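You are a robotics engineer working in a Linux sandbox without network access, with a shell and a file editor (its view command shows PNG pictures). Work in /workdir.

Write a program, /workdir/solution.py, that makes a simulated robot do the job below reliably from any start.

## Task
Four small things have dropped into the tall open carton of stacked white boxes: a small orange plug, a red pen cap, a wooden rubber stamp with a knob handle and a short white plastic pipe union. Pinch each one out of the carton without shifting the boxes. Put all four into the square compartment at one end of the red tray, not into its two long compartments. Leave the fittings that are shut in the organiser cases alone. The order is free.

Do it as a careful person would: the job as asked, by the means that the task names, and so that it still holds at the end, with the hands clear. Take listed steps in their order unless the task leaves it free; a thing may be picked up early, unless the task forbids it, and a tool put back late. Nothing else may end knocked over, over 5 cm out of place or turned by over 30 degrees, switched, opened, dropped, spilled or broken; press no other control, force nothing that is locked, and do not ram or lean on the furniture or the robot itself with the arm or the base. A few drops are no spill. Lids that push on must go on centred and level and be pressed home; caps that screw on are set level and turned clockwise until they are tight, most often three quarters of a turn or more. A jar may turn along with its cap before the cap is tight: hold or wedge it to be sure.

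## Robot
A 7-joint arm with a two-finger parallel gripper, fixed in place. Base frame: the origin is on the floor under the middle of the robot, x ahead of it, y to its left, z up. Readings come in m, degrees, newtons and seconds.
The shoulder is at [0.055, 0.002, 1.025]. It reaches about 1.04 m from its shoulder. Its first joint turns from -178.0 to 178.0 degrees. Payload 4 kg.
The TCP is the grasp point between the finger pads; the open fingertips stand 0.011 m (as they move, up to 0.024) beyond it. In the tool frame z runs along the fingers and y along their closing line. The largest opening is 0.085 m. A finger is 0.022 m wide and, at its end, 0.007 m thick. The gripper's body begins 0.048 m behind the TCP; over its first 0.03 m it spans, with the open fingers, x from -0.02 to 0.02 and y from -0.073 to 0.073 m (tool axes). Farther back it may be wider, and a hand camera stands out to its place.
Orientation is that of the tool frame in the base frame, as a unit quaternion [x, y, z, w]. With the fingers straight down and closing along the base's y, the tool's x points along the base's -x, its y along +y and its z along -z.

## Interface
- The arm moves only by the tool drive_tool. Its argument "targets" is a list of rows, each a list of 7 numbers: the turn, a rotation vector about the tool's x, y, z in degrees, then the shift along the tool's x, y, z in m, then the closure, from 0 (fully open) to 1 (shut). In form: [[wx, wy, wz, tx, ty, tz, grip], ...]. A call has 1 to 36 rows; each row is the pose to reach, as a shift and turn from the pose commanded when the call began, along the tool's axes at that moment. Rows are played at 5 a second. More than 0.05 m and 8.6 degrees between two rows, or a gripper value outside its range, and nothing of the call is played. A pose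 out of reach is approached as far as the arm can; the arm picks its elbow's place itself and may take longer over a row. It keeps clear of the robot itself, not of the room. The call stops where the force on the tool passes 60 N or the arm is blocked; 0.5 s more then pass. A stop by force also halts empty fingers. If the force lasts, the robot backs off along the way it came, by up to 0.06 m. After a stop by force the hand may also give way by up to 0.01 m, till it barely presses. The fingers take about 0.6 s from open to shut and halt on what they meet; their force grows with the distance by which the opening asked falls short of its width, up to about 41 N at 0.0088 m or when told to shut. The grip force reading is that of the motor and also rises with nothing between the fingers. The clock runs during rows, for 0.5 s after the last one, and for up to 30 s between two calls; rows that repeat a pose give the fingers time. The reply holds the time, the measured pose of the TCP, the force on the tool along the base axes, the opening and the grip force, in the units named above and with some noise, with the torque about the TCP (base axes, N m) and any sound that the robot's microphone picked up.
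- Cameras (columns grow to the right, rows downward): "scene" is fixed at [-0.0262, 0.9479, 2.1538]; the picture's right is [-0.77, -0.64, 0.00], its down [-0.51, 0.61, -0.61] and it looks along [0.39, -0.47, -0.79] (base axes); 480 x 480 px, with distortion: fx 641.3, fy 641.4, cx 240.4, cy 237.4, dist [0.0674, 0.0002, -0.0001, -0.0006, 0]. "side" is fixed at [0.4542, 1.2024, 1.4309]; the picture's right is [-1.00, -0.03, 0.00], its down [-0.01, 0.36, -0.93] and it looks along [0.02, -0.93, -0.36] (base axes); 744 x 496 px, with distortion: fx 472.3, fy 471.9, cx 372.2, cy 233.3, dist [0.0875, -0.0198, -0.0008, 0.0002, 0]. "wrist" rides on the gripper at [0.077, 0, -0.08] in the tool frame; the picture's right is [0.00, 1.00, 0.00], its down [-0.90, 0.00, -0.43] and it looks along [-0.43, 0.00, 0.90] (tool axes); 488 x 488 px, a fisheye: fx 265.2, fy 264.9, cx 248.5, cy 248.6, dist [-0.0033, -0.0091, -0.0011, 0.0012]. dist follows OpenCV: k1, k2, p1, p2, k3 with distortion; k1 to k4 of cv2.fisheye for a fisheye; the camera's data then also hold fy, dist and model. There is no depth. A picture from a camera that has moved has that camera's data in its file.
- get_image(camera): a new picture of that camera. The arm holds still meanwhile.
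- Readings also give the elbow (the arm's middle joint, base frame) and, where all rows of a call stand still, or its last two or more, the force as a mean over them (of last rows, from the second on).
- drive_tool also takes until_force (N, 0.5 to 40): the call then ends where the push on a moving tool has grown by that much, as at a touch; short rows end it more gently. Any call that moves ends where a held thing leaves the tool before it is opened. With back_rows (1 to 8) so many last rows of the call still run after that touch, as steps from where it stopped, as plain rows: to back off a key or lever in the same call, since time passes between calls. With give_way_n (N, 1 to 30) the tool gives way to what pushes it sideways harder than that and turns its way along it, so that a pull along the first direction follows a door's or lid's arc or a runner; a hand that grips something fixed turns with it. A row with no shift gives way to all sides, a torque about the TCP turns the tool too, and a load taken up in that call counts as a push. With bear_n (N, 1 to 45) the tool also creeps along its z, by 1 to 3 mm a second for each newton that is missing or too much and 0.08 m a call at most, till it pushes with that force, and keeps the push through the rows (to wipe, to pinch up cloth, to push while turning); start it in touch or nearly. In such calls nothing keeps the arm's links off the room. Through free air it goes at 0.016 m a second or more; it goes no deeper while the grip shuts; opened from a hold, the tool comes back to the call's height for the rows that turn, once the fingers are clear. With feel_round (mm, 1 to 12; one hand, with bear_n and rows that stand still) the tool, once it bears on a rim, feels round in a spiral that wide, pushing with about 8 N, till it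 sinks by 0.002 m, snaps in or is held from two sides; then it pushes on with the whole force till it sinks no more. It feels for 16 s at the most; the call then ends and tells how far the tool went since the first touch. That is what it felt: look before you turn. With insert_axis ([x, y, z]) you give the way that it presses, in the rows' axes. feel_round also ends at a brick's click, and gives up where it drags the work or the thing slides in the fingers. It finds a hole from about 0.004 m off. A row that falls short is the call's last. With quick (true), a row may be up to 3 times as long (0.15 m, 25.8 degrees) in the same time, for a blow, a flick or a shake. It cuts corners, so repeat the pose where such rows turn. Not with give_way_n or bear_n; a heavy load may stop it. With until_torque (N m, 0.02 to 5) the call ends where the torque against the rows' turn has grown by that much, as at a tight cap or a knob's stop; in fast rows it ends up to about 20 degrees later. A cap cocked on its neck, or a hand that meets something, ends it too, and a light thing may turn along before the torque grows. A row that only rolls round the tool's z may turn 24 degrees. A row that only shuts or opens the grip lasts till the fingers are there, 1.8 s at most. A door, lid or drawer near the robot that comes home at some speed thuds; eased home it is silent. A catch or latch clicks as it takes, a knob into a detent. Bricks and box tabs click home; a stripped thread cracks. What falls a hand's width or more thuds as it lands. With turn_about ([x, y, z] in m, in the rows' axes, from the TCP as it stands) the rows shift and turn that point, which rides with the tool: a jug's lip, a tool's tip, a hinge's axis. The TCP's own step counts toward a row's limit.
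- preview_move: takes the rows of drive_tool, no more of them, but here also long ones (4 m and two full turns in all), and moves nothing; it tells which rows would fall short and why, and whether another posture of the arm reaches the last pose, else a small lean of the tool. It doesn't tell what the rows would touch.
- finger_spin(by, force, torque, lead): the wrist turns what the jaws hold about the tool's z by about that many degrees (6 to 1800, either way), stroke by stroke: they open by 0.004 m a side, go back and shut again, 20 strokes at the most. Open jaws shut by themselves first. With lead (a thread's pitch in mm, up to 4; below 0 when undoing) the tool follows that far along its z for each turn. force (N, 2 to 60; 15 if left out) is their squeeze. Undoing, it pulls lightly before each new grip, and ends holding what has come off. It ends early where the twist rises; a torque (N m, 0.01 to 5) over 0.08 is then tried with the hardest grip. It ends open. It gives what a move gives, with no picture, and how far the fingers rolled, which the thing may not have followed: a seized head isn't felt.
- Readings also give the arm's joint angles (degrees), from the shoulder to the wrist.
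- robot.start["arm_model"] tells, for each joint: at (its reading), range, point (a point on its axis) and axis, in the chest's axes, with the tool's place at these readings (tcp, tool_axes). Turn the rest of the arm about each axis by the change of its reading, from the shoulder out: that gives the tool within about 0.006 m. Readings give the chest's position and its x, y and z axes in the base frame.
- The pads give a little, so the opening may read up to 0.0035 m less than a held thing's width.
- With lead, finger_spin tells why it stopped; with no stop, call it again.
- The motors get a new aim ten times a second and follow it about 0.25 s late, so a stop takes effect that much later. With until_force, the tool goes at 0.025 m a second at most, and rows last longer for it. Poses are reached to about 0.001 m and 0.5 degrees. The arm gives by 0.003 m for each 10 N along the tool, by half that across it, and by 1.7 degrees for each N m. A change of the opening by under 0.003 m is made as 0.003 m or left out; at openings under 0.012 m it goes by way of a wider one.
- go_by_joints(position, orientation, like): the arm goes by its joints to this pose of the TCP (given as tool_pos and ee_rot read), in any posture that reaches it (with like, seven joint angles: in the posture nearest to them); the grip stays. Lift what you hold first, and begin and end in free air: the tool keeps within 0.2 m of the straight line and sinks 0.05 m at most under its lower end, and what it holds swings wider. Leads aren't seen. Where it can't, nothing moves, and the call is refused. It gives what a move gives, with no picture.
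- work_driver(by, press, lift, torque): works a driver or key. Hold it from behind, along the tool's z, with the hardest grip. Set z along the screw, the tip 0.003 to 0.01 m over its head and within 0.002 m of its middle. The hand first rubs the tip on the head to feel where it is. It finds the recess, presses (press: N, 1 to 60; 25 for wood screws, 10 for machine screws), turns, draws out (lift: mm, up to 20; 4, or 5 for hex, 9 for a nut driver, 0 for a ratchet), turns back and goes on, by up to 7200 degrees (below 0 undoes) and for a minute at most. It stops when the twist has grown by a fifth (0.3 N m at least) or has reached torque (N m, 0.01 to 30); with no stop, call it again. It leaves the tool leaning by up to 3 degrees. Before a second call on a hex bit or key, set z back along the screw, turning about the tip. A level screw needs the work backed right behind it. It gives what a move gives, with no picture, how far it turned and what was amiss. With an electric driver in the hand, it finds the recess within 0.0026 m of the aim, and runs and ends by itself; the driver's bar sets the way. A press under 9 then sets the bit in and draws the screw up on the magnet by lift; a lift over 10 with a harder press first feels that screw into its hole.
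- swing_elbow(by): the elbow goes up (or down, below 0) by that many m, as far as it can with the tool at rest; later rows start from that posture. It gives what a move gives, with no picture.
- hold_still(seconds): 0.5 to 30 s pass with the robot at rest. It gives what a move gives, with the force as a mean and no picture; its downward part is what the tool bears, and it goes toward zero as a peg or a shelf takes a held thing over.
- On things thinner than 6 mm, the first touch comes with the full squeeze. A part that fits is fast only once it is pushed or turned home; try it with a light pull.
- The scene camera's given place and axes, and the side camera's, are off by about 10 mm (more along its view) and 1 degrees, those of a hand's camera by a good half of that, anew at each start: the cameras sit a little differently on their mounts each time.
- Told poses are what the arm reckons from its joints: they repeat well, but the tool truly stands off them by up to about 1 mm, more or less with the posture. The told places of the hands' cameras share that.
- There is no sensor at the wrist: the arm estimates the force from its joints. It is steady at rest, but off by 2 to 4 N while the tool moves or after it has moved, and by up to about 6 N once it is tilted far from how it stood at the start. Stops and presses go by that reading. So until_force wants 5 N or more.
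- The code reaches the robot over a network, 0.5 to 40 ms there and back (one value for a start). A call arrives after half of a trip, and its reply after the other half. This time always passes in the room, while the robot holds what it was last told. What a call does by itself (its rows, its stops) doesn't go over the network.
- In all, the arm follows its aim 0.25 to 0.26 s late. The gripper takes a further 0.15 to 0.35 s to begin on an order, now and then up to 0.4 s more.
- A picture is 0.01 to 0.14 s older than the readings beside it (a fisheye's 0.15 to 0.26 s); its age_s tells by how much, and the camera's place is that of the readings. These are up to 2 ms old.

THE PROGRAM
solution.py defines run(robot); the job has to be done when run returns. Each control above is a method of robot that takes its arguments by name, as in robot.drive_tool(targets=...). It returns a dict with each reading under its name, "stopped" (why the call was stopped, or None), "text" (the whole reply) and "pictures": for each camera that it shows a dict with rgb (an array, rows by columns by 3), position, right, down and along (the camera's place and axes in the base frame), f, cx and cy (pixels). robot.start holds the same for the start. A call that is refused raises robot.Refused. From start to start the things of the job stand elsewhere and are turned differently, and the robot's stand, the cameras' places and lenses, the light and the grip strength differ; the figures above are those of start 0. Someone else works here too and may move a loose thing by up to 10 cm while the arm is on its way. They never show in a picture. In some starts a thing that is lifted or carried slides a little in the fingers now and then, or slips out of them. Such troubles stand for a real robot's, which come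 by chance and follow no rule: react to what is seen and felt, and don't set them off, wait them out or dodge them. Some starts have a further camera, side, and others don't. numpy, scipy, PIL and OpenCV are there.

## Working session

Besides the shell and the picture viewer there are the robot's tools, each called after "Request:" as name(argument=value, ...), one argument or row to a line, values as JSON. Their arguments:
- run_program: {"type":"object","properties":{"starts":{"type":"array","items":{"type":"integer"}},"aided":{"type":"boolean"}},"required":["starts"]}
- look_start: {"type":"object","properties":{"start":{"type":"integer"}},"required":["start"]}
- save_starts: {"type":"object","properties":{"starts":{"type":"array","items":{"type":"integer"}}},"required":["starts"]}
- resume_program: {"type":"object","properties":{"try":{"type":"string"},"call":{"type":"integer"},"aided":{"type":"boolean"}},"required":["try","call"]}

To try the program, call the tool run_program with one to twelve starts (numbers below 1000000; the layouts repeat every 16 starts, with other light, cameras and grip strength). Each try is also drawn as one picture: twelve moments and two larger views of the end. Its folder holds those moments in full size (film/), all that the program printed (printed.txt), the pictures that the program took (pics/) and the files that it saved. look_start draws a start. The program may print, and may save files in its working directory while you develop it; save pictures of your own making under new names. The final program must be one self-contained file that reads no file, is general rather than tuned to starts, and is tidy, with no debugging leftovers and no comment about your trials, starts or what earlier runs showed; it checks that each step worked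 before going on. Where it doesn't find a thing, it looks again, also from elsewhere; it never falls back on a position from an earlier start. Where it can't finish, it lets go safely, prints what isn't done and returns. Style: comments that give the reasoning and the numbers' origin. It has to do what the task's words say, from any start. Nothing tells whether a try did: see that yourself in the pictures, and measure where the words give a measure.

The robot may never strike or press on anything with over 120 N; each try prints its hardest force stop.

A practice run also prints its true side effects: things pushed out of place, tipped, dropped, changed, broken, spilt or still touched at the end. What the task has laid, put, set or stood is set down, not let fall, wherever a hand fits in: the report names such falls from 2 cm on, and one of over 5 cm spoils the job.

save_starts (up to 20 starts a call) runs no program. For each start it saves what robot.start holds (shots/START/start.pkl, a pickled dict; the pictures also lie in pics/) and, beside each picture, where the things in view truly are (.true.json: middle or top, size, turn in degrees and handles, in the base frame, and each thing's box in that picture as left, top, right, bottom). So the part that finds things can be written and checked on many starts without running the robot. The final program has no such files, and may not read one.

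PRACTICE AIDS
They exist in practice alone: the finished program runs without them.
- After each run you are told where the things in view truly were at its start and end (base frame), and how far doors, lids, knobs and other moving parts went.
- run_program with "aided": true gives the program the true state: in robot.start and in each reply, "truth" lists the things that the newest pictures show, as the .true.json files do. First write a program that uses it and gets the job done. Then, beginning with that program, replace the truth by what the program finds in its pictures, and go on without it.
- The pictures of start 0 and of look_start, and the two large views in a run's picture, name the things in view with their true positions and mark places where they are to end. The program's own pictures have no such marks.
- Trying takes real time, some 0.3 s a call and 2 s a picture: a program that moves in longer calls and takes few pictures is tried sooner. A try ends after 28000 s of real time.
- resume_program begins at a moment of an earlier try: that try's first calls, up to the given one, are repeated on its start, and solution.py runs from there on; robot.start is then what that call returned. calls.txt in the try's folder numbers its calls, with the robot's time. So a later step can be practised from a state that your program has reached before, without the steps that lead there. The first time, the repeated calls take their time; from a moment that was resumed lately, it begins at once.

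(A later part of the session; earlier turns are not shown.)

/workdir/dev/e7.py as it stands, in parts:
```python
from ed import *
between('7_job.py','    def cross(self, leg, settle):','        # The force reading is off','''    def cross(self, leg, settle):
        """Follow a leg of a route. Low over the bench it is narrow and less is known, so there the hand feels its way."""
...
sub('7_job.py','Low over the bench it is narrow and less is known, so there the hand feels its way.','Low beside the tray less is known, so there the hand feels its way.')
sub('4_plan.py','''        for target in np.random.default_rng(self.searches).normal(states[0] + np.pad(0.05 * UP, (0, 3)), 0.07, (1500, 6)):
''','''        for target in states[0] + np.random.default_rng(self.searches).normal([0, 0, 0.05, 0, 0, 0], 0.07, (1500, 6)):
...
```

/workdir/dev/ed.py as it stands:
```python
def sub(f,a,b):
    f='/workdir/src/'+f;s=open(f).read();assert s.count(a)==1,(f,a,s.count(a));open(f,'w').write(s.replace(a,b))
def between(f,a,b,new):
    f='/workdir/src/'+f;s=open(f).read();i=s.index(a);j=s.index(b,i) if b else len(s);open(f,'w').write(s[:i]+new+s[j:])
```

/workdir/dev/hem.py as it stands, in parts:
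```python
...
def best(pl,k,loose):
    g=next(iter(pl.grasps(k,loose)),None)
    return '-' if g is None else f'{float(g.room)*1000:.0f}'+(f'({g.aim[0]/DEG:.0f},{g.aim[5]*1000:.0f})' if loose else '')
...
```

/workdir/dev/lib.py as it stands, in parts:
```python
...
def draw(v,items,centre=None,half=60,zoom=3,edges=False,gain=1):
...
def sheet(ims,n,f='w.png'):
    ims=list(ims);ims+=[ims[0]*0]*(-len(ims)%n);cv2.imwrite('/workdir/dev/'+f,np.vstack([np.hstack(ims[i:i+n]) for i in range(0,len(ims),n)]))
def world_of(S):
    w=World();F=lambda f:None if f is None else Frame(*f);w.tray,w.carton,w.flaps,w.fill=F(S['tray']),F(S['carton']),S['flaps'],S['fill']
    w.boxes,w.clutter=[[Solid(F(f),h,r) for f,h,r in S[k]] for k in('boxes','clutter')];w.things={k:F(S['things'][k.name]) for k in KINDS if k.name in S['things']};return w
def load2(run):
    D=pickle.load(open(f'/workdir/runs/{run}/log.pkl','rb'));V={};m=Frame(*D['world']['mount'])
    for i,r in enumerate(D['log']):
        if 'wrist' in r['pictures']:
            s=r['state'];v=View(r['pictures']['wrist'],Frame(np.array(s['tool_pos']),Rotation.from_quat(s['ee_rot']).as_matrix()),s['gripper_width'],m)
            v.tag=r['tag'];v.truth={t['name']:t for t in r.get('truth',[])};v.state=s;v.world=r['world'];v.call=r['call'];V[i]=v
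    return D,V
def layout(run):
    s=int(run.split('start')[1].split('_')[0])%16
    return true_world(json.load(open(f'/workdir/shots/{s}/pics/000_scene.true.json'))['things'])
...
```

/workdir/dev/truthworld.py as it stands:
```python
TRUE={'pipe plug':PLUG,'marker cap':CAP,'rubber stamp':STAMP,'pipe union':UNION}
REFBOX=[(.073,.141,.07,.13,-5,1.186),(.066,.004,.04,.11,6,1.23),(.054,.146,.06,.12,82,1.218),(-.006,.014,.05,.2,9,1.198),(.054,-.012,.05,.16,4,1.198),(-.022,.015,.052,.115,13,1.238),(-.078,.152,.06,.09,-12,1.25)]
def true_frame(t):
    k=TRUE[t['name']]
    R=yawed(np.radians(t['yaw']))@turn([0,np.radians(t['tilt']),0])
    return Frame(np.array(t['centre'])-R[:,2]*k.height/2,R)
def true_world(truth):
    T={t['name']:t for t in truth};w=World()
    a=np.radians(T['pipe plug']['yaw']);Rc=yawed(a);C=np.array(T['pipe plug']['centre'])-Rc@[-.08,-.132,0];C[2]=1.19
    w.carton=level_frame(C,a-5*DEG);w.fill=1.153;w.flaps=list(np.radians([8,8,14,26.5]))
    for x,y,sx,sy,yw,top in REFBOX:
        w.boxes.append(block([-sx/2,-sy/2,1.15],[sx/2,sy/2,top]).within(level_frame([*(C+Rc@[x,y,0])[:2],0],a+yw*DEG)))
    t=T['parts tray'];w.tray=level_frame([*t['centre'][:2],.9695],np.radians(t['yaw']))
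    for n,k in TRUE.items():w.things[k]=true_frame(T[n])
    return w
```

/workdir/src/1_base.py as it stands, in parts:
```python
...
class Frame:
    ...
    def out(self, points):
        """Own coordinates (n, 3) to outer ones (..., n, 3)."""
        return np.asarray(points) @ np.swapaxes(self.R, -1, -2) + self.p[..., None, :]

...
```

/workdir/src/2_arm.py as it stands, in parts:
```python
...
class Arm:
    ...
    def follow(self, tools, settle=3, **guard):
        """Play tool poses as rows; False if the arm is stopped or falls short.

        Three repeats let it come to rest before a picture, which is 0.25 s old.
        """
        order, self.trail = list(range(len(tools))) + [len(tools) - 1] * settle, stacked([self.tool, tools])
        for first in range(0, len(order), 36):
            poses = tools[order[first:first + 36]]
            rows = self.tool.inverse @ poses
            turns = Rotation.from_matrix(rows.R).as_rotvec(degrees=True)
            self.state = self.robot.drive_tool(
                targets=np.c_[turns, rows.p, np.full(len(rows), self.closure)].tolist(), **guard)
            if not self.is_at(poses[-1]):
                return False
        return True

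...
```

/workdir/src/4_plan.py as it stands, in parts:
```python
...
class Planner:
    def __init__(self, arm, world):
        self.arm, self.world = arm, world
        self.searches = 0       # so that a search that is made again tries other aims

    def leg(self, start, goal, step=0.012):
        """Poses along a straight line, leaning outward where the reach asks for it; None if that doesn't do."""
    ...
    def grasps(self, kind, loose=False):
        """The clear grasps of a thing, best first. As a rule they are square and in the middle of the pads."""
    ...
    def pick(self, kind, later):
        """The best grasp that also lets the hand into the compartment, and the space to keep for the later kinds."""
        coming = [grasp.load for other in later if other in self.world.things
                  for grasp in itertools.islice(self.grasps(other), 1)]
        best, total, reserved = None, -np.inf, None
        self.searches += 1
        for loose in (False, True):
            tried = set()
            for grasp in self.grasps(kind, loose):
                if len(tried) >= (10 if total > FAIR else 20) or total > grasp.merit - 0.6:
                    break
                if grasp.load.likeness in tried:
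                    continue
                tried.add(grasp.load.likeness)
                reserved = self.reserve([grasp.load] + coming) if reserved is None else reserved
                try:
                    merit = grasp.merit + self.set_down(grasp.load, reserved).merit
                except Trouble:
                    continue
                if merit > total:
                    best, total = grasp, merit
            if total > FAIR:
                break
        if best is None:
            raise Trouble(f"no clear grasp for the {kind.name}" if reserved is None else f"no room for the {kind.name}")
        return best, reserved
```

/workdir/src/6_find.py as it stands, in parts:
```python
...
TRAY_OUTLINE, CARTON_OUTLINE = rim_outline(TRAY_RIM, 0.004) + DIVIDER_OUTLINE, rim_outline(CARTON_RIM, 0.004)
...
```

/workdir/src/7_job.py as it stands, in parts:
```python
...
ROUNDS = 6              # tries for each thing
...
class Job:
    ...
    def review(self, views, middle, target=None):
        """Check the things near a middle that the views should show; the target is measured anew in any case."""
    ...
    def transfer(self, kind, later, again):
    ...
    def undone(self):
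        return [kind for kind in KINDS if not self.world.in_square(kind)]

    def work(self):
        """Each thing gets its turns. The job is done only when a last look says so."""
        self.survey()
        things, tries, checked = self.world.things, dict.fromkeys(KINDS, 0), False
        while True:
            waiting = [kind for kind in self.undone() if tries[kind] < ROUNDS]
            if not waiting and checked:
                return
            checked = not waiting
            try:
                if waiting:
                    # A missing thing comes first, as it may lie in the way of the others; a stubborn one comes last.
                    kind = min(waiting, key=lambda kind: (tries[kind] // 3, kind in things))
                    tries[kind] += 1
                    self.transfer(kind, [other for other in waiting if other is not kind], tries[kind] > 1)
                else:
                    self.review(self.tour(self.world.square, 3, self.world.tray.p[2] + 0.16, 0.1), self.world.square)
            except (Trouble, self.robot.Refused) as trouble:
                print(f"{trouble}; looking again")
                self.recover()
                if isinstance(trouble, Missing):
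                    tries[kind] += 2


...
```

```bash
cd /workdir/dev; cat > e.py <<'EOF'
from ed import *
f='4_plan.py'
between(f,'        coming = [grasp.load for other in later','        best, total, reserved = None','''        self.loads.update((other, grasp.load) for other in later if other in self.world.things
                          for grasp in itertools.islice(self.grasps(other), 1))
        coming = [self.loads[other] for other in later if other in self.loads]
''')
sub(f,'''        return best, reserved''','''        self.loads[kind] = best.load
        return best, reserved''')
sub(f,'''so that a search that is made again tries other aims
''','''so that a search that is made again tries other aims
        self.loads = {}         # Kind: its last planned Load, to keep space for it even while it can't be had
''')
f='7_job.py'
between(f,'            waiting = [kind for kind in self.undone()','            if not waiting and checked','''            # A missing thing comes first, as it may lie in the way of the others; a stubborn one comes last.
            waiting = sorted((kind for kind in self.undone() if tries[kind] < ROUNDS),
                             key=lambda kind: (tries[kind] // 3, kind in things))
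''')
between(f,'                    # A missing thing comes first, as it may lie in the way of the others; a stubborn one comes last.\n                    kind = min','                else:\n                    self.review(self.tour','''                    kind, *later = waiting
                    tries[kind] += 1
                    self.transfer(kind, later, tries[kind] > 1)
''')
EOF
python e.py; sed -n '/def work/,/^def run/p' ../src/7_job.py; cat ../runs/013_start85/printed.txt; grep -n '##\|pick \|set_down' ../runs/013_start85/log.txt | cut -c1-150; sh lg.sh 013_start92 0 25 200
```

```text
    def work(self):
        """Each thing gets its turns. The job is done only when a last look says so."""
        self.survey()
        things, tries, checked = self.world.things, dict.fromkeys(KINDS, 0), False
        while True:
            # A missing thing comes first, as it may lie in the way of the others; a stubborn one comes last.
            waiting = sorted((kind for kind in self.undone() if tries[kind] < ROUNDS),
                             key=lambda kind: (tries[kind] // 3, kind in things))
            if not waiting and checked:
                return
            checked = not waiting
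            try:
                if waiting:
                    kind, *later = waiting
                    tries[kind] += 1
                    self.transfer(kind, later, tries[kind] > 1)
                else:
                    self.review(self.tour(self.world.square, 3, self.world.tray.p[2] + 0.16, 0.1), self.world.square)
            except (Trouble, self.robot.Refused) as trouble:
                print(f"{trouble}; looking again")
                self.recover()
                if isinstance(trouble, Missing):
                    tries[kind] += 2


def run(robot):
the red pen cap slipped; looking again
the red pen cap wasn't found; looking again
no clear way for the hand; looking again
no clear way for the hand; looking again
no clear way for the hand; looking again
no clear way for the hand; looking again
no clear way for the hand; looking again
no clear way for the hand; looking again
the pipe union slipped; looking again
the pipe union doesn't go down into the compartment; looking again
the red pen cap wasn't found; looking again
no clear grasp for the orange plug; looking again
Not seen in the square compartment: red pen cap
85:      pick orange plug lean 7 twist 0 room 9.0 w 0.023 span 0.023 away [0.    0.    0.052] 21.7s
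100:      set_down lean 7 twist 136 room 5.2 [0.3972 0.0012 0.9156] merit -1.0 up 1.00
106:      set_down lean 7 twist 136 room 5.2 [0.3972 0.0012 0.9156] merit -1.0 up 1.00
115:      pick red pen cap lean 13 twist 0 room 9.0 w 0.018 span 0.018 away [0.     0.     0.0419] 1.9s
128:      set_down lean 13 twist -21 room 9.0 [ 0.4393 -0.0353  0.9301] merit -0.2 up 1.00
130:#### drop red pen cap transit [0.5524 0.1122 1.2647]
134:## the red pen cap slipped; looking again
377:## the red pen cap wasn't found; looking again
379:      pick rubber stamp lean 22 twist 0 room 9.0 w 0.028 span 0.028 away [0.     0.     0.0471] 0.9s
381:## no clear way for the hand; looking again
383:      pick rubber stamp lean 22 twist 0 room 9.0 w 0.028 span 0.028 away [0.     0.     0.0471] 0.9s
384:## no clear way for the hand; looking again
386:      pick rubber stamp lean 22 twist 0 room 9.0 w 0.028 span 0.028 away [0.     0.     0.0471] 0.9s
387:## no clear way for the hand; looking again
389:      pick pipe union lean 28 twist 0 room 9.0 w 0.038 span 0.038 away [0.     0.     0.0455] 0.8s
390:## no clear way for the hand; looking again
392:      pick pipe union lean 28 twist 0 room 9.0 w 0.038 span 0.038 away [0.     0.     0.0455] 1.4s
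393:## no clear way for the hand; looking again
395:      pick pipe union lean 28 twist 0 room 9.0 w 0.038 span 0.038 away [0.     0.     0.0455] 0.8s
396:## no clear way for the hand; looking again
558:      pick rubber stamp lean 22 twist 0 room 9.0 w 0.028 span 0.028 away [0.     0.     0.0471] 0.8s
568:      set_down lean 22 twist -114 room 9.0 [ 0.4406 -0.0146  0.961 ] merit -0.3 up 1.00
595:      set_down lean 22 twist -114 room 9.0 [ 0.4406 -0.0146  0.961 ] merit -0.3 up 1.00
618:      pick pipe union lean 28 twist 0 room 9.0 w 0.038 span 0.038 away [0.     0.     0.0455] 2.2s
628:      set_down lean 28 twist -115 room 5.3 [ 0.3848 -0.0354  0.9646] merit -0.7 up 1.00
630:#### drop pipe union transit [0.5038 0.1649 1.3035]
634:## the pipe union slipped; looking again
677:      pick pipe union lean 25 twist -153 room 8.8 w 0.038 span 0.038 away [-0.0055 -0.0455  0.0984] 97.3s
687:      set_down lean 14 twist -48 room 3.4 [ 0.3793 -0.012   0.9431] merit -6.4 up -0.27
873:      set_down lean 14 twist -81 room 5.7 [ 0.3928 -0.0447  0.9191] merit -0.9 up -0.27
956:      set_down lean 14 twist -81 room 5.7 [ 0.3928 -0.0447  0.9191] merit -4.7 up -0.27
1037:      set_down lean 14 twist -81 room 5.7 [ 0.3928 -0.0447  0.9191] merit -4.7 up -0.27
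1115:## the pipe union doesn't go down into the compartment; looking again
1261:      pick pipe union lean 25 twist 0 room 9.0 w 0.038 span 0.038 away [-0.0166 -0.013   0.0452] 0.9s
1273:      set_down lean 25 twist 30 room 8.4 [ 0.4274 -0.0255  0.9649] merit -0.3 up 1.00
1280:      set_down lean 25 twist 30 room 8.4 [ 0.4274 -0.0255  0.9649] merit -0.3 up 1.00
1502:## the red pen cap wasn't found; looking again
1557:      pick orange plug lean 10 twist 39 room 2.8 w 0.023 span 0.042 away [0.     0.     0.1075] 15.7s
1584:      pick orange plug lean 10 twist 39 room 2.7 w 0.023 span 0.044 away [0.     0.     0.1075] 17.3s
1610:## no clear grasp for the orange plug; looking again
1649:## Not seen in the square compartment: red pen cap
1 picture 0 survey tray_bearing
2 survey sweep 4 t 1.4 [0.4836, 0.1117, 1.2393] F [0.7, 0.2, -0.7] w 0.0853 0.0 q [4, 22, -22, 44, 9, 115, 160] 
3 survey sweep 14 t 5.1 [0.3889, 0.0876, 1.35] F [3.4, -0.2, -1.5] w 0.0853 0.0 q [-3, -14, -10, 71, -7, 88, 96] 
4 survey sweep go_by_joints 0 t 10.6 [0.4146, 0.0609, 1.3797] F [1.3, 0.4, -1.2] w 0.0853 0.0 q [8, -15, 0, 70, -1, 83, 1] 
5 survey sweep hold_still 0 t 11.6 [0.4146, 0.061, 1.3796] F [1.3, 0.3, -1.1] w 0.0853 0.1 q [8, -15, 0, 70, -1, 83, 1] 
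6 picture 1 survey sweep
7 survey sweep go_by_joints 0 t 12.9 [0.392, 0.1749, 1.4049] F [3.1, -0.6, -2.0] w 0.0853 0.1 q [23, -18, 0, 75, -5, 71, 6] 
8 survey sweep hold_still 0 t 14.0 [0.392, 0.1743, 1.405] F [2.9, -0.4, -1.7] w 0.0853 0.1 q [23, -18, 0, 75, -6, 72, 6] 
9 picture 2 survey sweep
10 survey sweep go_by_joints 0 t 16.3 [0.3188, 0.2671, 1.3794] F [3.8, -1.0, -1.5] w 0.0853 0.2 q [40, -15, 0, 72, -7, 79, 38] 
11 survey sweep hold_still 0 t 17.3 [0.3189, 0.2668, 1.3797] F [3.8, -1.0, -1.5] w 0.0853 0.0 q [40, -15, 0, 72, -7, 79, 38] 
12 picture 3 survey sweep
13 survey sweep go_by_joints 0 t 19.0 [0.4503, 0.1554, 1.3841] F [0.6, 0.2, -0.3] w 0.0853 0.0 q [21, -7, 0, 64, 0, 81, 46] 
14 survey sweep hold_still 0 t 20.0 [0.4498, 0.1556, 1.3844] F [0.5, 0.2, -0.2] w 0.0853 0.0 q [22, -7, 0, 64, 0, 81, 45] 
15 picture 4 survey sweep
16 survey sweep go_by_joints 0 t 25.3 [0.48, -0.0161, 1.385] F [2.5, 1.9, -0.8] w 0.0853 0.1 q [-2, -7, 0, 64, 0, 81, -45] 
17 survey sweep hold_still 0 t 26.3 [0.4798, -0.0159, 1.3852] F [2.4, 1.9, -0.8] w 0.0853 0.1 q [-2, -7, 0, 64, 0, 81, -45] 
18 picture 5 survey sweep
 calibrate [-0.0012 0.0015 -0.0048] 0
 best_fit [0.7115 0.1211 0.9692] 0.66
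 best_fit [ 0.5516 -0.2389 1.1897] 0.46
```

```bash
cd /workdir/dev; sed -n 19,32p ../runs/013_start92/log.txt | cut -c1-170; grep -n '##' ../runs/013_start92/log.txt | head -3; echo; sed -n 355,425p ../runs/013_start85/log.txt | grep -v settle | sed -E 's/drive_tool //; s/ +/ /g' | cut -c1-190
```

```text
      calibrate [-0.0012  0.0015 -0.0048] 0 0.4s
      best_fit [0.7115 0.1211 0.9692] 0.66 0.6s
      best_fit [ 0.5516 -0.2389  1.1897] 0.46 0.1s
19 survey inspect tour go swing go_by_joints 0  t 35.1 [0.4393, -0.0145, 1.3493] F [1.3, -0.5, -0.5] w 0.0853 0.1 q [16, -4, -1, 62, 25, 96, 24] 
20 survey inspect tour go swing hold_still 0  t 36.1 [0.4391, -0.0147, 1.3495] F [1.3, -0.4, -0.6] w 0.0853 0.1 q [16, -4, -1, 62, 25, 96, 23] 
21 picture 6 survey inspect tour
22 survey inspect tour go swing go_by_joints 0  t 41.2 [0.3839, -0.0708, 1.3492] F [-0.5, -0.1, 0.0] w 0.0853 0.0 q [28, -14, 0, 80, 45, 95, -64] 
23 survey inspect tour go swing hold_still 0  t 42.2 [0.384, -0.0706, 1.3492] F [-0.5, -0.1, 0.1] w 0.0853 0.0 q [29, -14, 0, 80, 45, 95, -64] 
24 picture 7 survey inspect tour
25 survey inspect tour go cross drive_tool 13  t 45.4 [0.4382, -0.1829, 1.3509] F [0.7, -0.3, 0.4] w 0.0853 0.0 q [53, -13, 64, 63, 9, 88, 26] 
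26 picture 8 survey inspect tour
27 survey inspect tour go swing go_by_joints 0  t 49.0 [0.4957, -0.1268, 1.3498] F [1.1, -0.1, -0.3] w 0.0853 0.0 q [-14, 8, 0, 46, 4, 99, 34] 
28 survey inspect tour go swing hold_still 0  t 50.0 [0.4955, -0.1267, 1.3501] F [1.1, -0.1, -0.3] w 0.0853 0.1 q [-14, 8, 0, 46, 4, 99, 34] 
29 picture 9 survey inspect tour
71:## the carton isn't in view; looking from elsewhere
213:#### drop rubber stamp transit [ 0.5657 -0.0018  1.3027]
217:## the rubber stamp slipped; looking again

196 hunt look_round tour go swing go_by_joints 0 t 434.8 [-0.0103, -0.0996, 1.2185] F [-1.9, -1.6, -0.7] w 0.0851 0.1 q [-128, -25, 0, 92, 0, 111, 2] 
197 hunt look_round tour go swing hold_still 0 t 435.8 [-0.0103, -0.0996, 1.2184] F [-1.9, -1.6, -0.8] w 0.0851 0.1 q [-128, -25, 0, 92, 0, 111, 2] 
198 picture 64 hunt look_round tour
 find_thing red pen cap 0.14 4.6s
## the red pen cap wasn't found; looking again
199 recover hold_still 0 t 443.2 [-0.0103, -0.0996, 1.2184] F [-2.0, -1.5, -0.9] w 0.0851 0.1 q [-128, -25, 0, 92, 0, 111, 2] 
 pick rubber stamp lean 22 twist 0 room 9.0 w 0.028 span 0.028 away [0. 0. 0.0471] 0.9s
200 close_in 5 t 446.0 [-0.0103, -0.0996, 1.2184] F [-2.1, -1.6, -0.8] w 0.0439 0.1 q [-128, -25, 0, 92, 0, 111, 2] 
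## no clear way for the hand; looking again
201 recover hold_still 0 t 448.5 [-0.0103, -0.0996, 1.2184] F [-2.2, -1.6, -0.7] w 0.0439 0.0 q [-128, -25, 0, 92, 0, 111, 2] 
 pick rubber stamp lean 22 twist 0 room 9.0 w 0.028 span 0.028 away [0. 0. 0.0471] 0.9s
## no clear way for the hand; looking again
202 recover hold_still 0 t 455.7 [-0.0103, -0.0996, 1.2184] F [-2.1, -1.6, -0.8] w 0.0439 0.1 q [-128, -25, 0, 92, 0, 111, 2] 
 pick rubber stamp lean 22 twist 0 room 9.0 w 0.028 span 0.028 away [0. 0. 0.0471] 0.9s
## no clear way for the hand; looking again
203 recover hold_still 0 t 463.0 [-0.0103, -0.0996, 1.2184] F [-2.1, -1.5, -0.9] w 0.0439 0.1 q [-128, -25, 0, 92, 0, 111, 2] 
 pick pipe union lean 28 twist 0 room 9.0 w 0.038 span 0.038 away [0. 0. 0.0455] 0.8s
## no clear way for the hand; looking again
204 recover hold_still 0 t 466.4 [-0.0103, -0.0996, 1.2184] F [-2.3, -1.4, -0.8] w 0.0439 0.1 q [-128, -25, 0, 92, 0, 111, 2] 
 pick pipe union lean 28 twist 0 room 9.0 w 0.038 span 0.038 away [0. 0. 0.0455] 1.4s
## no clear way for the hand; looking again
205 recover hold_still 0 t 474.0 [-0.0103, -0.0996, 1.2184] F [-2.2, -1.3, -0.9] w 0.0439 0.0 q [-128, -25, 0, 92, 0, 111, 2] 
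 pick pipe union lean 28 twist 0 room 9.0 w 0.038 span 0.038 away [0. 0. 0.0455] 0.8s
## no clear way for the hand; looking again
206 recover hold_still 0 t 481.1 [-0.0103, -0.0996, 1.2184] F [-2.3, -1.3, -0.9] w 0.0439 0.0 q [-128, -25, 0, 92, 0, 111, 2] 
207 hunt look_round tour go cross 35 t 490.2 [0.4811, 0.0266, 1.1486] F [-0.6, -0.2, -1.9] w 0.0439 0.0 q [-74, 11, -77, 89, -4, 70, 38] 
208 hunt look_round tour open_hand 5 t 492.4 [0.4811, 0.0266, 1.1486] F [-0.5, -0.2, -1.8] w 0.0851 0.1 q [-74, 11, -77, 89, -4, 70, 38] 
209 picture 65 hunt look_round tour
210 hunt look_round tour go swing go_by_joints 0 t 496.6 [0.4174, -0.0706, 1.149] F [-0.9, -1.2, -0.7] w 0.0851 0.0 q [-21, -9, 0, 101, -12, 67, -23] 
211 hunt look_round tour go swing hold_still 0 t 497.6 [0.4176, -0.0704, 1.1488] F [-0.9, -1.3, -0.7] w 0.0851 0.0 q [-21, -9, 0, 101, -12, 67, -23] 
212 picture 66 hunt look_round tour
213 hunt look_round tour go swing go_by_joints 0 t 502.0 [0.4816, 0.0253, 1.2188] F [-0.6, 0.4, -0.7] w 0.0851 0.0 q [-11, 3, -2, 76, -17, 85, 47] 
214 hunt look_round tour go swing hold_still 0 t 503.0 [0.4814, 0.0253, 1.2186] F [-1.0, 0.2, -0.5] w 0.0851 0.0 q [-11, 3, -2, 76, -17, 85, 47] 
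215 picture 67 hunt look_round tour
216 hunt look_round tour go swing go_by_joints 0 t 505.5 [0.4493, 0.1854, 1.218] F [-1.8, -1.4, -0.8] w 0.0851 0.1 q [28, 6, -1, 70, 6, 89, 32] 
217 hunt look_round tour go swing hold_still 0 t 506.5 [0.4494, 0.1849, 1.2181] F [-1.8, -1.5, -1.0] w 0.0851 0.0 q [28, 6, -1, 70, 6, 89, 32] 
218 picture 68 hunt look_round tour
```

```bash
cd /workdir/dev; sed -n 62,150p ../runs/013_start92/log.txt | grep -v 'tour\|sweep\|settle' | cut -c1-170; grep -h -A1 'calibrate' ../runs/01[0-3]*/log.txt | grep calibrate | awk '{print $(NF-1)}' | tr '\n' ' '; echo; for r in ../runs/009* ../runs/01[0-3]*; do echo -n "$(basename $r) $(grep -c 'picture.*sweep' $r/log.txt) $(grep best_fit $r/log.txt | head -4 | awk '{printf "%s ", $(NF-1)}'); "; done; cat ../src/5_see.py
```

```text
      calibrate [-0.0023  0.0008 -0.0071] 670 1.8s
      best_fit [0.7112 0.1214 0.9702] 0.65 0.8s
      best_fit [ 0.6287 -0.2576  1.1907] 0.19 1.4s
## the carton isn't in view; looking from elsewhere
      calibrate [ 0.0002 -0.001  -0.0025] 0 1.1s
      best_fit [0.7164 0.1204 0.9656] 0.54 1.7s
      best_fit [ 0.6231 -0.334   1.1861] 0.29 0.1s
      calibrate [-0.0019  0.0013 -0.0069] 655 1.8s
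      best_fit [0.7114 0.1208 0.97  ] 0.62 0.8s
      best_fit [ 0.6203 -0.3322  1.1905] 0.27 1.1s
      find_flaps [10. 14. 22. 32.] 0.0s
      find_fill -0.038505234374999954 0.1s
      find_thing orange plug 0.60 0.5s
      find_thing red pen cap 0.67 0.5s
      find_thing rubber stamp 0.50 2.9s
      find_thing pipe union 0.48 1.2s
      find_boxes 29 1.0s
      find_clutter 40 0.0s
      pick orange plug lean 19 twist 0 room 9.0 w 0.023 span 0.023 away [0.     0.     0.0528] 5.7s
122 close_in drive_tool 5  t 220.5 [0.4193, 0.2082, 1.2957] F [2.1, -1.8, -0.9] w 0.0388 0.1 q [26, 1, -7, 64, 4, 92, 33] 
123 close_in go swing go_by_joints 0  t 223.4 [0.6958, -0.1983, 1.2374] F [1.2, 0.2, -1.1] w 0.0388 0.2 q [-17, 41, 2, 15, -1, 99, 0] 
124 close_in go swing hold_still 0  t 224.4 [0.6967, -0.1978, 1.2374] F [0.6, 0.0, -1.1] w 0.0388 0.1 q [-17, 41, 2, 15, -1, 99, 0] 
13 884 10 714 118 4492 42 1388 153 3796 32 1243 87 1927 122 2650 12 1147 25 1203 69 4184 47 1667 4 587 37 1935 12 1028 37 1066 25 1724 26 1283 37 1678 10 1146 1 937 11 988 17 720 84 4057 188 4782 0 670 0 655 15 1067 
009_start28 6 0.63 0.48 0.64 0.35 ; 009_start29 6 0.54 0.46 0.55 0.34 ; 009_start30 6 0.57 0.41 0.60 0.28 ; 009_start31 6 0.63 0.38 0.64 0.29 ; 009_start34 6 0.59 0.44 0.59 0.33 ; 009_start36 6 0.62 0.45 0.64 0.32 ; 010_start33 6 0.62 0.44 0.65 0.27 ; 010_start35 6 0.65 0.48 0.65 0.28 ; 010_start37 6 0.64 0.39 0.64 0.36 ; 010_start38 6 0.65 0.42 0.64 0.30 ; 010_start39 6 0.64 0.42 0.62 0.36 ; 010_start40 6 0.64 0.33 0.65 0.29 ; 010_start48 6 0.53 0.43 0.54 0.31 ; 011_start64 6 0.46 0.43 0.48 0.31 ; 011_start65 6 0.62 0.49 0.66 0.30 ; 011_start66 6 0.58 0.43 0.58 0.20 ; 011_start69 6 0.59 0.39 0.61 0.37 ; 011_start70 6 0.65 0.46 0.65 0.33 ; 011_start73 6 0.64 0.36 0.65 0.26 ; 011_start77 6 0.55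 0.44 0.56 0.30 ; 012_start41 6 0.60 0.43 0.63 0.29 ; 012_start42 6 0.63 0.45 0.63 0.33 ; 012_start43 6 0.56 0.45 0.57 0.31 ; 012_start44 7 0.66 0.40 0.66 0.31 ; 012_start45 6 0.57 0.40 0.56 0.27 ; 012_start46 6 0.66 0.37 0.66 0.28 ; 012_start47 6 0.61 0.42 0.62 0.30 ; 013_start81 6 0.64 0.44 0.65 0.28 ; 013_start83 6 0.65 0.43 0.65 0.32 ; 013_start85 6 0.61 0.39 0.63 0.37 ; 013_start87 6 0.62 0.40 0.64 0.34 ; 013_start92 9 0.66 0.46 0.65 0.19 ; 013_start95 6 0.63 0.46 0.64 0.33 ; 

# --------------------------------------------------------------------------------------------------- pictures

BINS = 12       # of an edge's direction in a picture, 15 degrees each

# Ranges of hue and saturation, wide enough for the cameras' colour casts and for the tray's red glow.
RED, CARDBOARD = (-10, 16, 0.5, 1), (14, 48, 0.25, 1)
COLOURS = {PLUG: (5, 32, 0.55, 1), CAP: (-12, 12, 0.5, 1), STAMP: (14, 46, 0.3, 0.85), UNION: (-180, 180, 0, 0.55)}


def to_hsv(rgb):
    """Hue in degrees (red is 0), saturation and brightness."""
    hsv = cv2.cvtColor(cv2.GaussianBlur(rgb.astype(np.float32), (0, 0), 1.0), cv2.COLOR_RGB2HSV)
    hsv[..., 0] = (hsv[..., 0] + 180) % 360 - 180
    return hsv


def coloured(hsv, colour):
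    return ((hsv[..., 0] >= colour[0]) & (hsv[..., 0] <= colour[1])
            & (hsv[..., 1] >= colour[2]) & (hsv[..., 1] <= colour[3]))


class View:
    """One picture of the hand's camera, a fisheye."""

    def __init__(self, picture, tool, opening, mount):
        self.picture, self.rgb, self.tool, self.opening = picture, picture["rgb"], tool, opening
        axes = np.column_stack([picture["right"], picture["down"], picture["along"]])
        self.told = Frame(np.array(picture["position"], float), Rotation.from_matrix(axes).as_matrix())
        self.focal, self.centre = np.array([picture["f"], picture["fy"]]), np.array([picture["cx"], picture["cy"]])
        self.lens = np.array(picture["dist"][:4], float)
        self.hsv = to_hsv(self.rgb)[..., :2].astype(np.float16)
        self.remount(mount)

    def remount(self, mount):
        """Correct the camera's told frame, and mark the pixels that show neither the hand nor the lens's dark rim."""
        self.frame = self.told @ mount
        self.free = np.zeros(self.rgb.shape[:2], np.uint8)
        cv2.circle(self.free, self.centre.round().astype(int), int(self.focal[0]), 1, -1)
        for part in hand_parts(self.opening):
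            cv2.fillConvexPoly(self.free, cv2.convexHull(self.project(self.tool.out(part)).round().astype(np.int32)), 0)
        self.free = cv2.erode(self.free, np.ones((7, 7)), borderValue=0)

    def project(self, points):
        x, y, z = np.moveaxis(self.frame.into(points), -1, 0).astype(np.float32)
        k, off_axis = self.lens.astype(np.float32), np.sqrt(x * x + y * y) + np.float32(1e-9)
        angle = np.minimum(np.arctan2(off_axis, z), 1.5)
        square = angle * angle
        scale = angle * (1 + square * (k[0] + square * (k[1] + square * (k[2] + square * k[3])))) / off_axis
        return np.stack([x * scale, y * scale], -1) * self.focal.astype(np.float32) + self.centre.astype(np.float32)

    def own_rays(self, pixels):
        """Directions in the camera's axes."""
        bent = (np.asarray(pixels, float) - self.centre) / self.focal
        angles = np.linspace(0, 1.5, 600)
        radii = angles * np.polyval([*self.lens[::-1], 1], angles ** 2)
        angle = np.interp(np.linalg.norm(bent, axis=-1), radii, angles)
        return np.concatenate([unit(bent) * np.sin(angle)[..., None], np.cos(angle)[..., None]], -1)

    def rays(self, pixels):
        return self.own_rays(pixels) @ self.frame.R.T

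    def cells(self, pixels):
        """Row and column of each pixel; those outside the picture get its border, which is never free."""
        return tuple(np.clip(pixels[..., 1 - i] + 0.5, 0, self.free.shape[i] - 1).astype(np.int32) for i in (0, 1))

    def sees(self, points, solids):
        return (self.free[self.cells(self.project(points))] > 0) & ~hidden(solids, self.frame.p, points)

    def shows(self, points, colour):
        return coloured(self.hsv[self.cells(self.project(points))], colour)

    @cached_property
    def features(self):
        """SIFT features well away from the hand, whose place in the picture isn't known before the calibration."""
        points, descriptors = cv2.SIFT_create(1200, contrastThreshold=0.015).detectAndCompute(
            cv2.cvtColor(self.rgb, cv2.COLOR_RGB2GRAY), cv2.erode(self.free, np.ones((41, 41))))
        # OpenCV's SIFT doubles the picture first, which shifts its points by a quarter pixel.
        return self.own_rays(np.array([point.pt for point in points]).reshape(-1, 2) - 0.25), descriptors

    @cached_property
    def edges(self):
        """Thin edges to a fraction of a pixel: their places, normals and strengths (0 to 1)."""
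        # Grain grows with the root of the light, so this scale treats shade and sun alike.
        image = cv2.GaussianBlur(self.rgb.astype(np.float32), (0, 0), 0.9)
        light = np.sqrt(cv2.GaussianBlur(image, (0, 0), 8) + 40)
        gx, gy = cv2.Sobel(image, -1, 1, 0) / light, cv2.Sobel(image, -1, 0, 1) / light
        xx, yy, xy = (gx * gx).sum(2), (gy * gy).sum(2), 2 * (gx * gy).sum(2)
        normal, size = bearing(np.arctan2(xy, xx - yy) / 2), np.sqrt(xx + yy + np.hypot(xx - yy, xy))
        size /= np.percentile(size[self.free > 0], 25)
        steps = (normal * np.minimum(size * 30, 30000)[..., None]).astype(np.int16)
        on_edge = cv2.Canny(steps[..., 0], steps[..., 1], 45, 90, L2gradient=True) > 0
        places, normal, peak = np.argwhere(on_edge)[:, ::-1], normal[on_edge], size[on_edge]
        before, after = (ndimage.map_coordinates(size, (places + s * normal).T[::-1], order=1) for s in (-1, 1))
        shift = np.clip((before - after) / (2 * (before + after - 2 * peak) - 1e-9), -0.6, 0.6)
        return (places + normal * shift[:, None]).astype(np.float32), normal, np.minimum(peak / 5, 1)

    @lru_cache(maxsize=12)
    def edge_tables(self):
        """For each bin of direction and each pixel: the nearest edge within 20 degrees, and how dense such edges are.

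        They take 6 MB, so they are kept for no more views than one fit uses.
        """
        places, normals, strengths = self.edges
        nearest, density = [], []
        for wanted in bearing(np.arange(BINS) * np.pi / BINS):
            alike = np.flatnonzero(np.abs(normals @ wanted) > np.cos(20 * DEG))
            index, weight = np.zeros(self.free.shape, np.int32), np.zeros(self.free.shape, np.float32)
            index[self.cells(places[alike])], weight[self.cells(places[alike])] = alike, strengths[alike]
            labels = cv2.distanceTransformWithLabels((weight == 0).astype(np.uint8), cv2.DIST_L2, 5,
                                                     labelType=cv2.DIST_LABEL_PIXEL)[1]
            nearest.append(np.append(0, index[weight > 0])[labels].astype(np.uint16))
            density.append(cv2.GaussianBlur(weight, (0, 0), 8)[::4, ::4].copy())
        return np.array(nearest), np.array(density)

    def across(self, points, tangents):
        """The normals, in the picture, of edges that run along these tangents."""
        along = unit(self.project(points + 0.001 * tangents) - self.project(points))
        return np.stack([along[..., 1], -along[..., 0]], -1)

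    def match(self, pixels, normals, scale):
        """For each expected edge: the offset of the nearest like one, its fit (0 to 1), and the fit by chance."""
        (places, _, strengths), (nearest, density) = self.edges, self.edge_tables()
        bins = np.round(np.arctan2(normals[..., 1], normals[..., 0]) * BINS / np.pi).astype(np.int32) % BINS
        rows, columns = self.cells(pixels)
        index, free = nearest[bins, rows, columns], self.free[rows, columns]
        dx, dy = places[index, 0] - pixels[..., 0], places[index, 1] - pixels[..., 1]
        offset, aside = dx * normals[..., 0] + dy * normals[..., 1], dx * normals[..., 1] - dy * normals[..., 0]
        fit = strengths[index] * np.exp(-(offset / scale) ** 2 / 2 - (aside / (scale + 1)) ** 2 / 2)
        chance = 1 - np.exp(-np.float32(2.5 * scale) * density[bins, rows // 4, columns // 4])
        return offset, fit * free, chance * free


def calibrate(views):
    """The camera's true frame in its told one, and the points in the room that the views agree on.

    The arm's poses are good to a millimetre, so the mount is the one correction that makes the rays through
    matching features meet. Turning the hand between the views tells its shift from that of the room.
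    """
    matcher, pairs = cv2.BFMatcher(), []
    for (i, first), (j, second) in itertools.combinations(enumerate(views), 2):
        apart = np.linalg.norm(first.told.p - second.told.p)
        if apart > 0.015 and min(len(first.features[0]), len(second.features[0])) > 2:
            pairs += [(i, best.queryIdx, j, best.trainIdx)
                      for best, next_best in matcher.knnMatch(first.features[1], second.features[1], k=2)
                      if best.distance < 0.7 * next_best.distance]
    if len(pairs) < 60:
        raise Trouble("too few features to calibrate the camera")
    i, a, j, b = np.array(pairs).T
    offsets = np.cumsum([0] + [len(view.features[0]) for view in views])
    a, b, rays = a + offsets[i], b + offsets[j], np.vstack([view.features[0] for view in views])
    told, owner = stacked([view.told for view in views]), np.repeat(np.arange(len(views)), np.diff(offsets))

    def lines(x):
        cameras = told @ Frame(x[3:], turn(x[:3]))
        return cameras.p[owner], np.einsum("nij,nj->ni", cameras.R[owner], rays)

    def misses(x):
        eyes, directions = lines(x)
        first, second = (np.cross(eyes[b] - eyes[a], directions[k]) for k in (a, b))
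        angles = (first * directions[b]).sum(1) / np.sqrt((first ** 2 + second ** 2).sum(1) + 1e-12)
        return angles * views[0].focal[0]

    def costs(x, pixels):
        # Misses of more than some pixels count ever less. The last six terms keep the mount near its told place
        # (1 degree, 10 mm), the more firmly the fewer views there are to fix it.
        miss = misses(x)
        return np.append(np.sign(miss) * pixels * np.sqrt(np.log1p((miss / pixels) ** 2)),
                         40 / len(views) ** 2 * x / np.repeat([DEG, 0.01], 3))

    x = np.zeros(6)
    for pixels in (2, 0.3):
        x = least_squares(costs, x, args=(pixels,), x_scale=0.01).x

    # A point counts if one feature meets its matches in two other views there, at a usable angle.
    eyes, directions = lines(x)
    base, cosine = eyes[b] - eyes[a], (directions[a] * directions[b]).sum(1)
    depth = (base * (directions[a] - cosine[:, None] * directions[b])).sum(1) / (1 - cosine ** 2 + 1e-12)
    good = (np.abs(misses(x)) < 0.7) & (cosine < np.cos(8 * DEG)) & (depth > 0.1) & (depth < 1)
    points = (eyes[a] + depth[:, None] * directions[a])[good]
    repeated = cKDTree(points).query(points, k=3)[0][:, 2] < 0.004
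    return Frame(x[3:], turn(x[:3])), points[repeated]


# ------------------------------------------------------------------------------------------ fitting the models

@dataclass(frozen=True, eq=False)
class Outline:
    """Short pieces of a model's possible edges, each with the normals of the two faces that meet there."""
    points: np.ndarray
    tangents: np.ndarray
    faces: np.ndarray
    solids: list            # which hide parts of it

    def __add__(self, other):
        return Outline(np.vstack([self.points, other.points]), np.vstack([self.tangents, other.tangents]),
                       np.vstack([self.faces, other.faces]), self.solids + other.solids)

    def seen_from(self, eye, frame):
        """Points and tangents of the pieces that show: the silhouette, and sharp creases turned to the eye."""
        sight = unit(frame.into(eye) - self.points)
        facing = np.einsum("nkj,nj->nk", self.faces, sight) > 0
        sharp = (self.faces[:, 0] * self.faces[:, 1]).sum(1) < 0.6
        shown = np.flatnonzero(np.where(sharp, facing.any(1), facing[:, 0] != facing[:, 1])
                               & (np.abs((self.tangents * sight).sum(1)) < 0.95))
        shown = shown[~hidden(self.solids, frame.into(eye), self.points[shown])]
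        return frame.out(self.points[shown]), self.tangents[shown] @ frame.R.T


def straight_edge(start, end, faces, step):
    start, end = np.array(start, float), np.array(end, float)
    count = max(1, round(np.linalg.norm(end - start) / step))
    return Outline(start + (np.arange(count)[:, None] + 0.5) / count * (end - start),
                   np.tile(unit(end - start), (count, 1)), np.tile(np.array(faces, float), (count, 1, 1)), [])


def joined(outlines):
    return sum(outlines[1:], outlines[0])


def box_outline(solid, step):
    edges = []
    for axis, first, second in itertools.product(range(3), (-1, 1), (-1, 1)):
        along = solid.frame.R[:, axis] * solid.half[axis]
        faces = np.roll(solid.frame.R.T, -axis, 0)[1:] * [[first], [second]]
        middle = solid.frame.p + np.roll(solid.half, -axis)[1:] @ faces
        edges.append(straight_edge(middle - along, middle + along, faces, step))
    return replace(joined(edges), solids=[solid.shrunk(0.0005)])


@lru_cache(maxsize=None)
def thing_outline(kind):
    """Lines along its sides every 7.5 degrees, a ring at each bend of its profile, and its base; pieces of 3 mm."""
    profile = np.array(((0, kind.profile[0][1]),) + kind.profile + ((kind.bore, kind.height),)
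                       + ((kind.bore, kind.height - 0.01),) * int(kind.bore > 0))
    if kind is UNION:
        profile = np.vstack([[[kind.bore, 0.01], [kind.bore, 0]], profile[1:]])
    normals = unit(np.diff(profile, axis=0))[:, ::-1] * [1, -1]
    parts = []

    def around(pair, angle):
        return np.append(pair[0] * bearing(angle), pair[1])

    for (low, high), normal in zip(zip(profile, profile[1:]), normals):
        if high[1] > low[1]:
            for angle in np.arange(48) * 7.5 * DEG:
                faces = [around(normal, angle + side * 3.75 * DEG) for side in (-1, 1)]
                parts.append(straight_edge(around(low, angle), around(high, angle), faces, 0.003))
    for (radius, z), below, above in zip(profile[1:], normals, normals[1:]):
        if below[0] * above[1] > below[1] * above[0] and not (kind.base and z == kind.base[2]):
            angles = np.linspace(0, 2 * np.pi, round(2 * np.pi * radius / 0.003), endpoint=False)
            parts.append(Outline(np.array([around((radius, z), a) for a in angles]),
                                 np.array([around((1, 0), a + np.pi / 2) for a in angles]),
                                 np.array([[around(below, a), around(above, a)] for a in angles]), []))
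    if kind.base:
        parts.append(box_outline(kind.solids[-1], 0.003))
    cores = [block([-min(r0, r1)] * 2 + [z0], [min(r0, r1)] * 2 + [z1], round=True).shrunk(0.0005)
             for (r0, z0), (r1, z1) in zip(kind.profile, kind.profile[1:]) if z1 > z0]
    outline = joined(parts)
    return replace(outline, solids=outline.solids + cores)


def showing(outline, frame, view, solids):
    points, tangents = outline.seen_from(view.frame.p, frame)
    seen = view.sees(points, solids)
    return points[seen], tangents[seen]


def agreement(outline, frame, views, solids, scale=1.0):
    """The share of an outline's showing pieces that lie on edges beyond chance, and how many show."""
    total, count = 0.0, 0
    for view in views:
        points, tangents = showing(outline, frame, view, solids)
        _, fit, chance = view.match(view.project(points), view.across(points, tangents), scale)
        total, count = total + (fit - chance).sum(), count + len(points)
    return total / (count + 10), count


# What a fit may change: turns about x, y, z, then shifts along them.
ON_FLOOR, UPRIGHT, FREE = [2, 3, 4], [2, 3, 4, 5], [0, 1, 2, 3, 4, 5]


def refine(outline, frame, views, solids, freedom, scales=(3, 2, 1.4, 1)):
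    """Move a model till its edges lie on those of the pictures (least squares, heeding ever nearer edges only)."""
    for scale in scales:
        pieces = [[frame.inverse.out(points), tangents @ frame.R]
                  for points, tangents in (showing(outline, frame, view, solids) for view in views)]
        for _ in range(3):
            pivot = frame.out([outline.points.mean(0)])[0]
            # A little damping (a pixel's worth for 2 degrees or 1 mm) holds what the edges leave open.
            normal, pull = np.diag(np.repeat([1 / (2 * DEG), 1 / 0.001], 3) ** 2), np.zeros(6)
            for view, (points, tangents) in zip(views, pieces):
                points, tangents = frame.out(points), tangents @ frame.R.T
                pixels, normals = view.project(points), view.across(points, tangents)
                offset, fit, _ = view.match(pixels, normals, scale)
                sideways = unit(np.cross(points - view.frame.p, tangents))
                gain = ((view.project(points + 0.001 * sideways) - pixels) * normals).sum(1) / 0.001
                rows = gain[:, None] * np.c_[np.cross(points - pivot, sideways), sideways]
                normal, pull = normal + (rows.T * fit) @ rows, pull + (rows.T * fit) @ offset
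            step = np.zeros(6)
            step[freedom] = np.linalg.solve(normal[np.ix_(freedom, freedom)], pull[freedom])
            frame = Frame(pivot + step[3:] + turn(step[:3]) @ (frame.p - pivot), turn(step[:3]) @ frame.R)
    return frame
```

```bash
cd /workdir/dev; sed -n 1,26p ../runs/013_start92/calls.txt; for r in 012_start41 012_start44 012_start47 013_start92; do echo $r; grep 'sweep go_by' ../runs/$r/log.txt | sed -E 's/.* q //' | tr '\n' ' '; echo; done; python - <<'EOF'
from lib import *
D,V=load2('013_start92');tw=layout('start92');print(tw.carton.p)
w=world_of(V[6].world)
ims=[draw(V[i],[(w.carton.out(CARTON_OUTLINE.points),(0,0,255)),(tw.carton.out(CARTON_OUTLINE.points),(0,255,0))],half=244,zoom=1) for i in (1,2,3,4,5,6)];sheet(ims,3)
EOF
```

```text
1 0.0 s get_image
2 1.4 s drive_tool
3 5.1 s drive_tool
4 10.6 s go_by_joints
5 11.6 s hold_still
6 11.6 s get_image
7 12.9 s go_by_joints
8 14.0 s hold_still
9 14.0 s get_image
10 16.3 s go_by_joints
11 17.3 s hold_still
12 17.3 s get_image
13 19.0 s go_by_joints
14 20.0 s hold_still
15 20.0 s get_image
16 25.3 s go_by_joints
17 26.3 s hold_still
18 26.3 s get_image
19 35.1 s go_by_joints
20 36.1 s hold_still
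21 36.1 s get_image
22 41.2 s go_by_joints
23 42.2 s hold_still
24 42.2 s get_image
25 45.4 s drive_tool
26 45.4 s get_image
012_start41
[-32, -15, 0, 70, 0, 82, 0]  [-11, -21, 0, 77, 0, 72, 0]  [8, -17, 0, 73, -1, 80, 31]  [-18, -7, 1, 64, 0, 81, 45]  [-40, -7, 3, 64, 0, 81, -45]  [-69, -18, 2, 74, 1, 80, -30]  
012_start44
[7, -14, 0, 70, -1, 83, 1]  [22, -18, 0, 75, -5, 72, 5]  [39, -15, 0, 72, -6, 79, 38]  [21, -7, 1, 64, 0, 81, 46]  [-2, -7, 1, 64, 0, 81, -45]  [-31, -17, 1, 73, 0, 80, -30]  [-11, -21, 0, 77, 0, 72, 0]  
012_start47
[48, -11, 0, 68, -10, 82, 13]  [41, -15, 0, 74, -33, 80, 36]  [49, -12, 1, 70, -34, 93, 74]  [49, -7, -2, 63, 0, 81, -44]  [22, -18, 0, 73, -1, 80, -29]  [31, -17, 0, 75, -10, 71, 11]  
013_start92
[8, -15, 0, 70, -1, 83, 1]  [23, -18, 0, 75, -5, 71, 6]  [40, -15, 0, 72, -7, 79, 38]  [21, -7, 0, 64, 0, 81, 46]  [-2, -7, 0, 64, 0, 81, -45]  [1, -20, 1, 76, 1, 72, -1]  [19, -17, 0, 73, 0, 80, 30]  [-8, -7, 1, 64, 0, 81, 45]  [-30, -7, 2, 64, 1, 81, -45]  
[ 0.62  -0.332  1.19 ]
```

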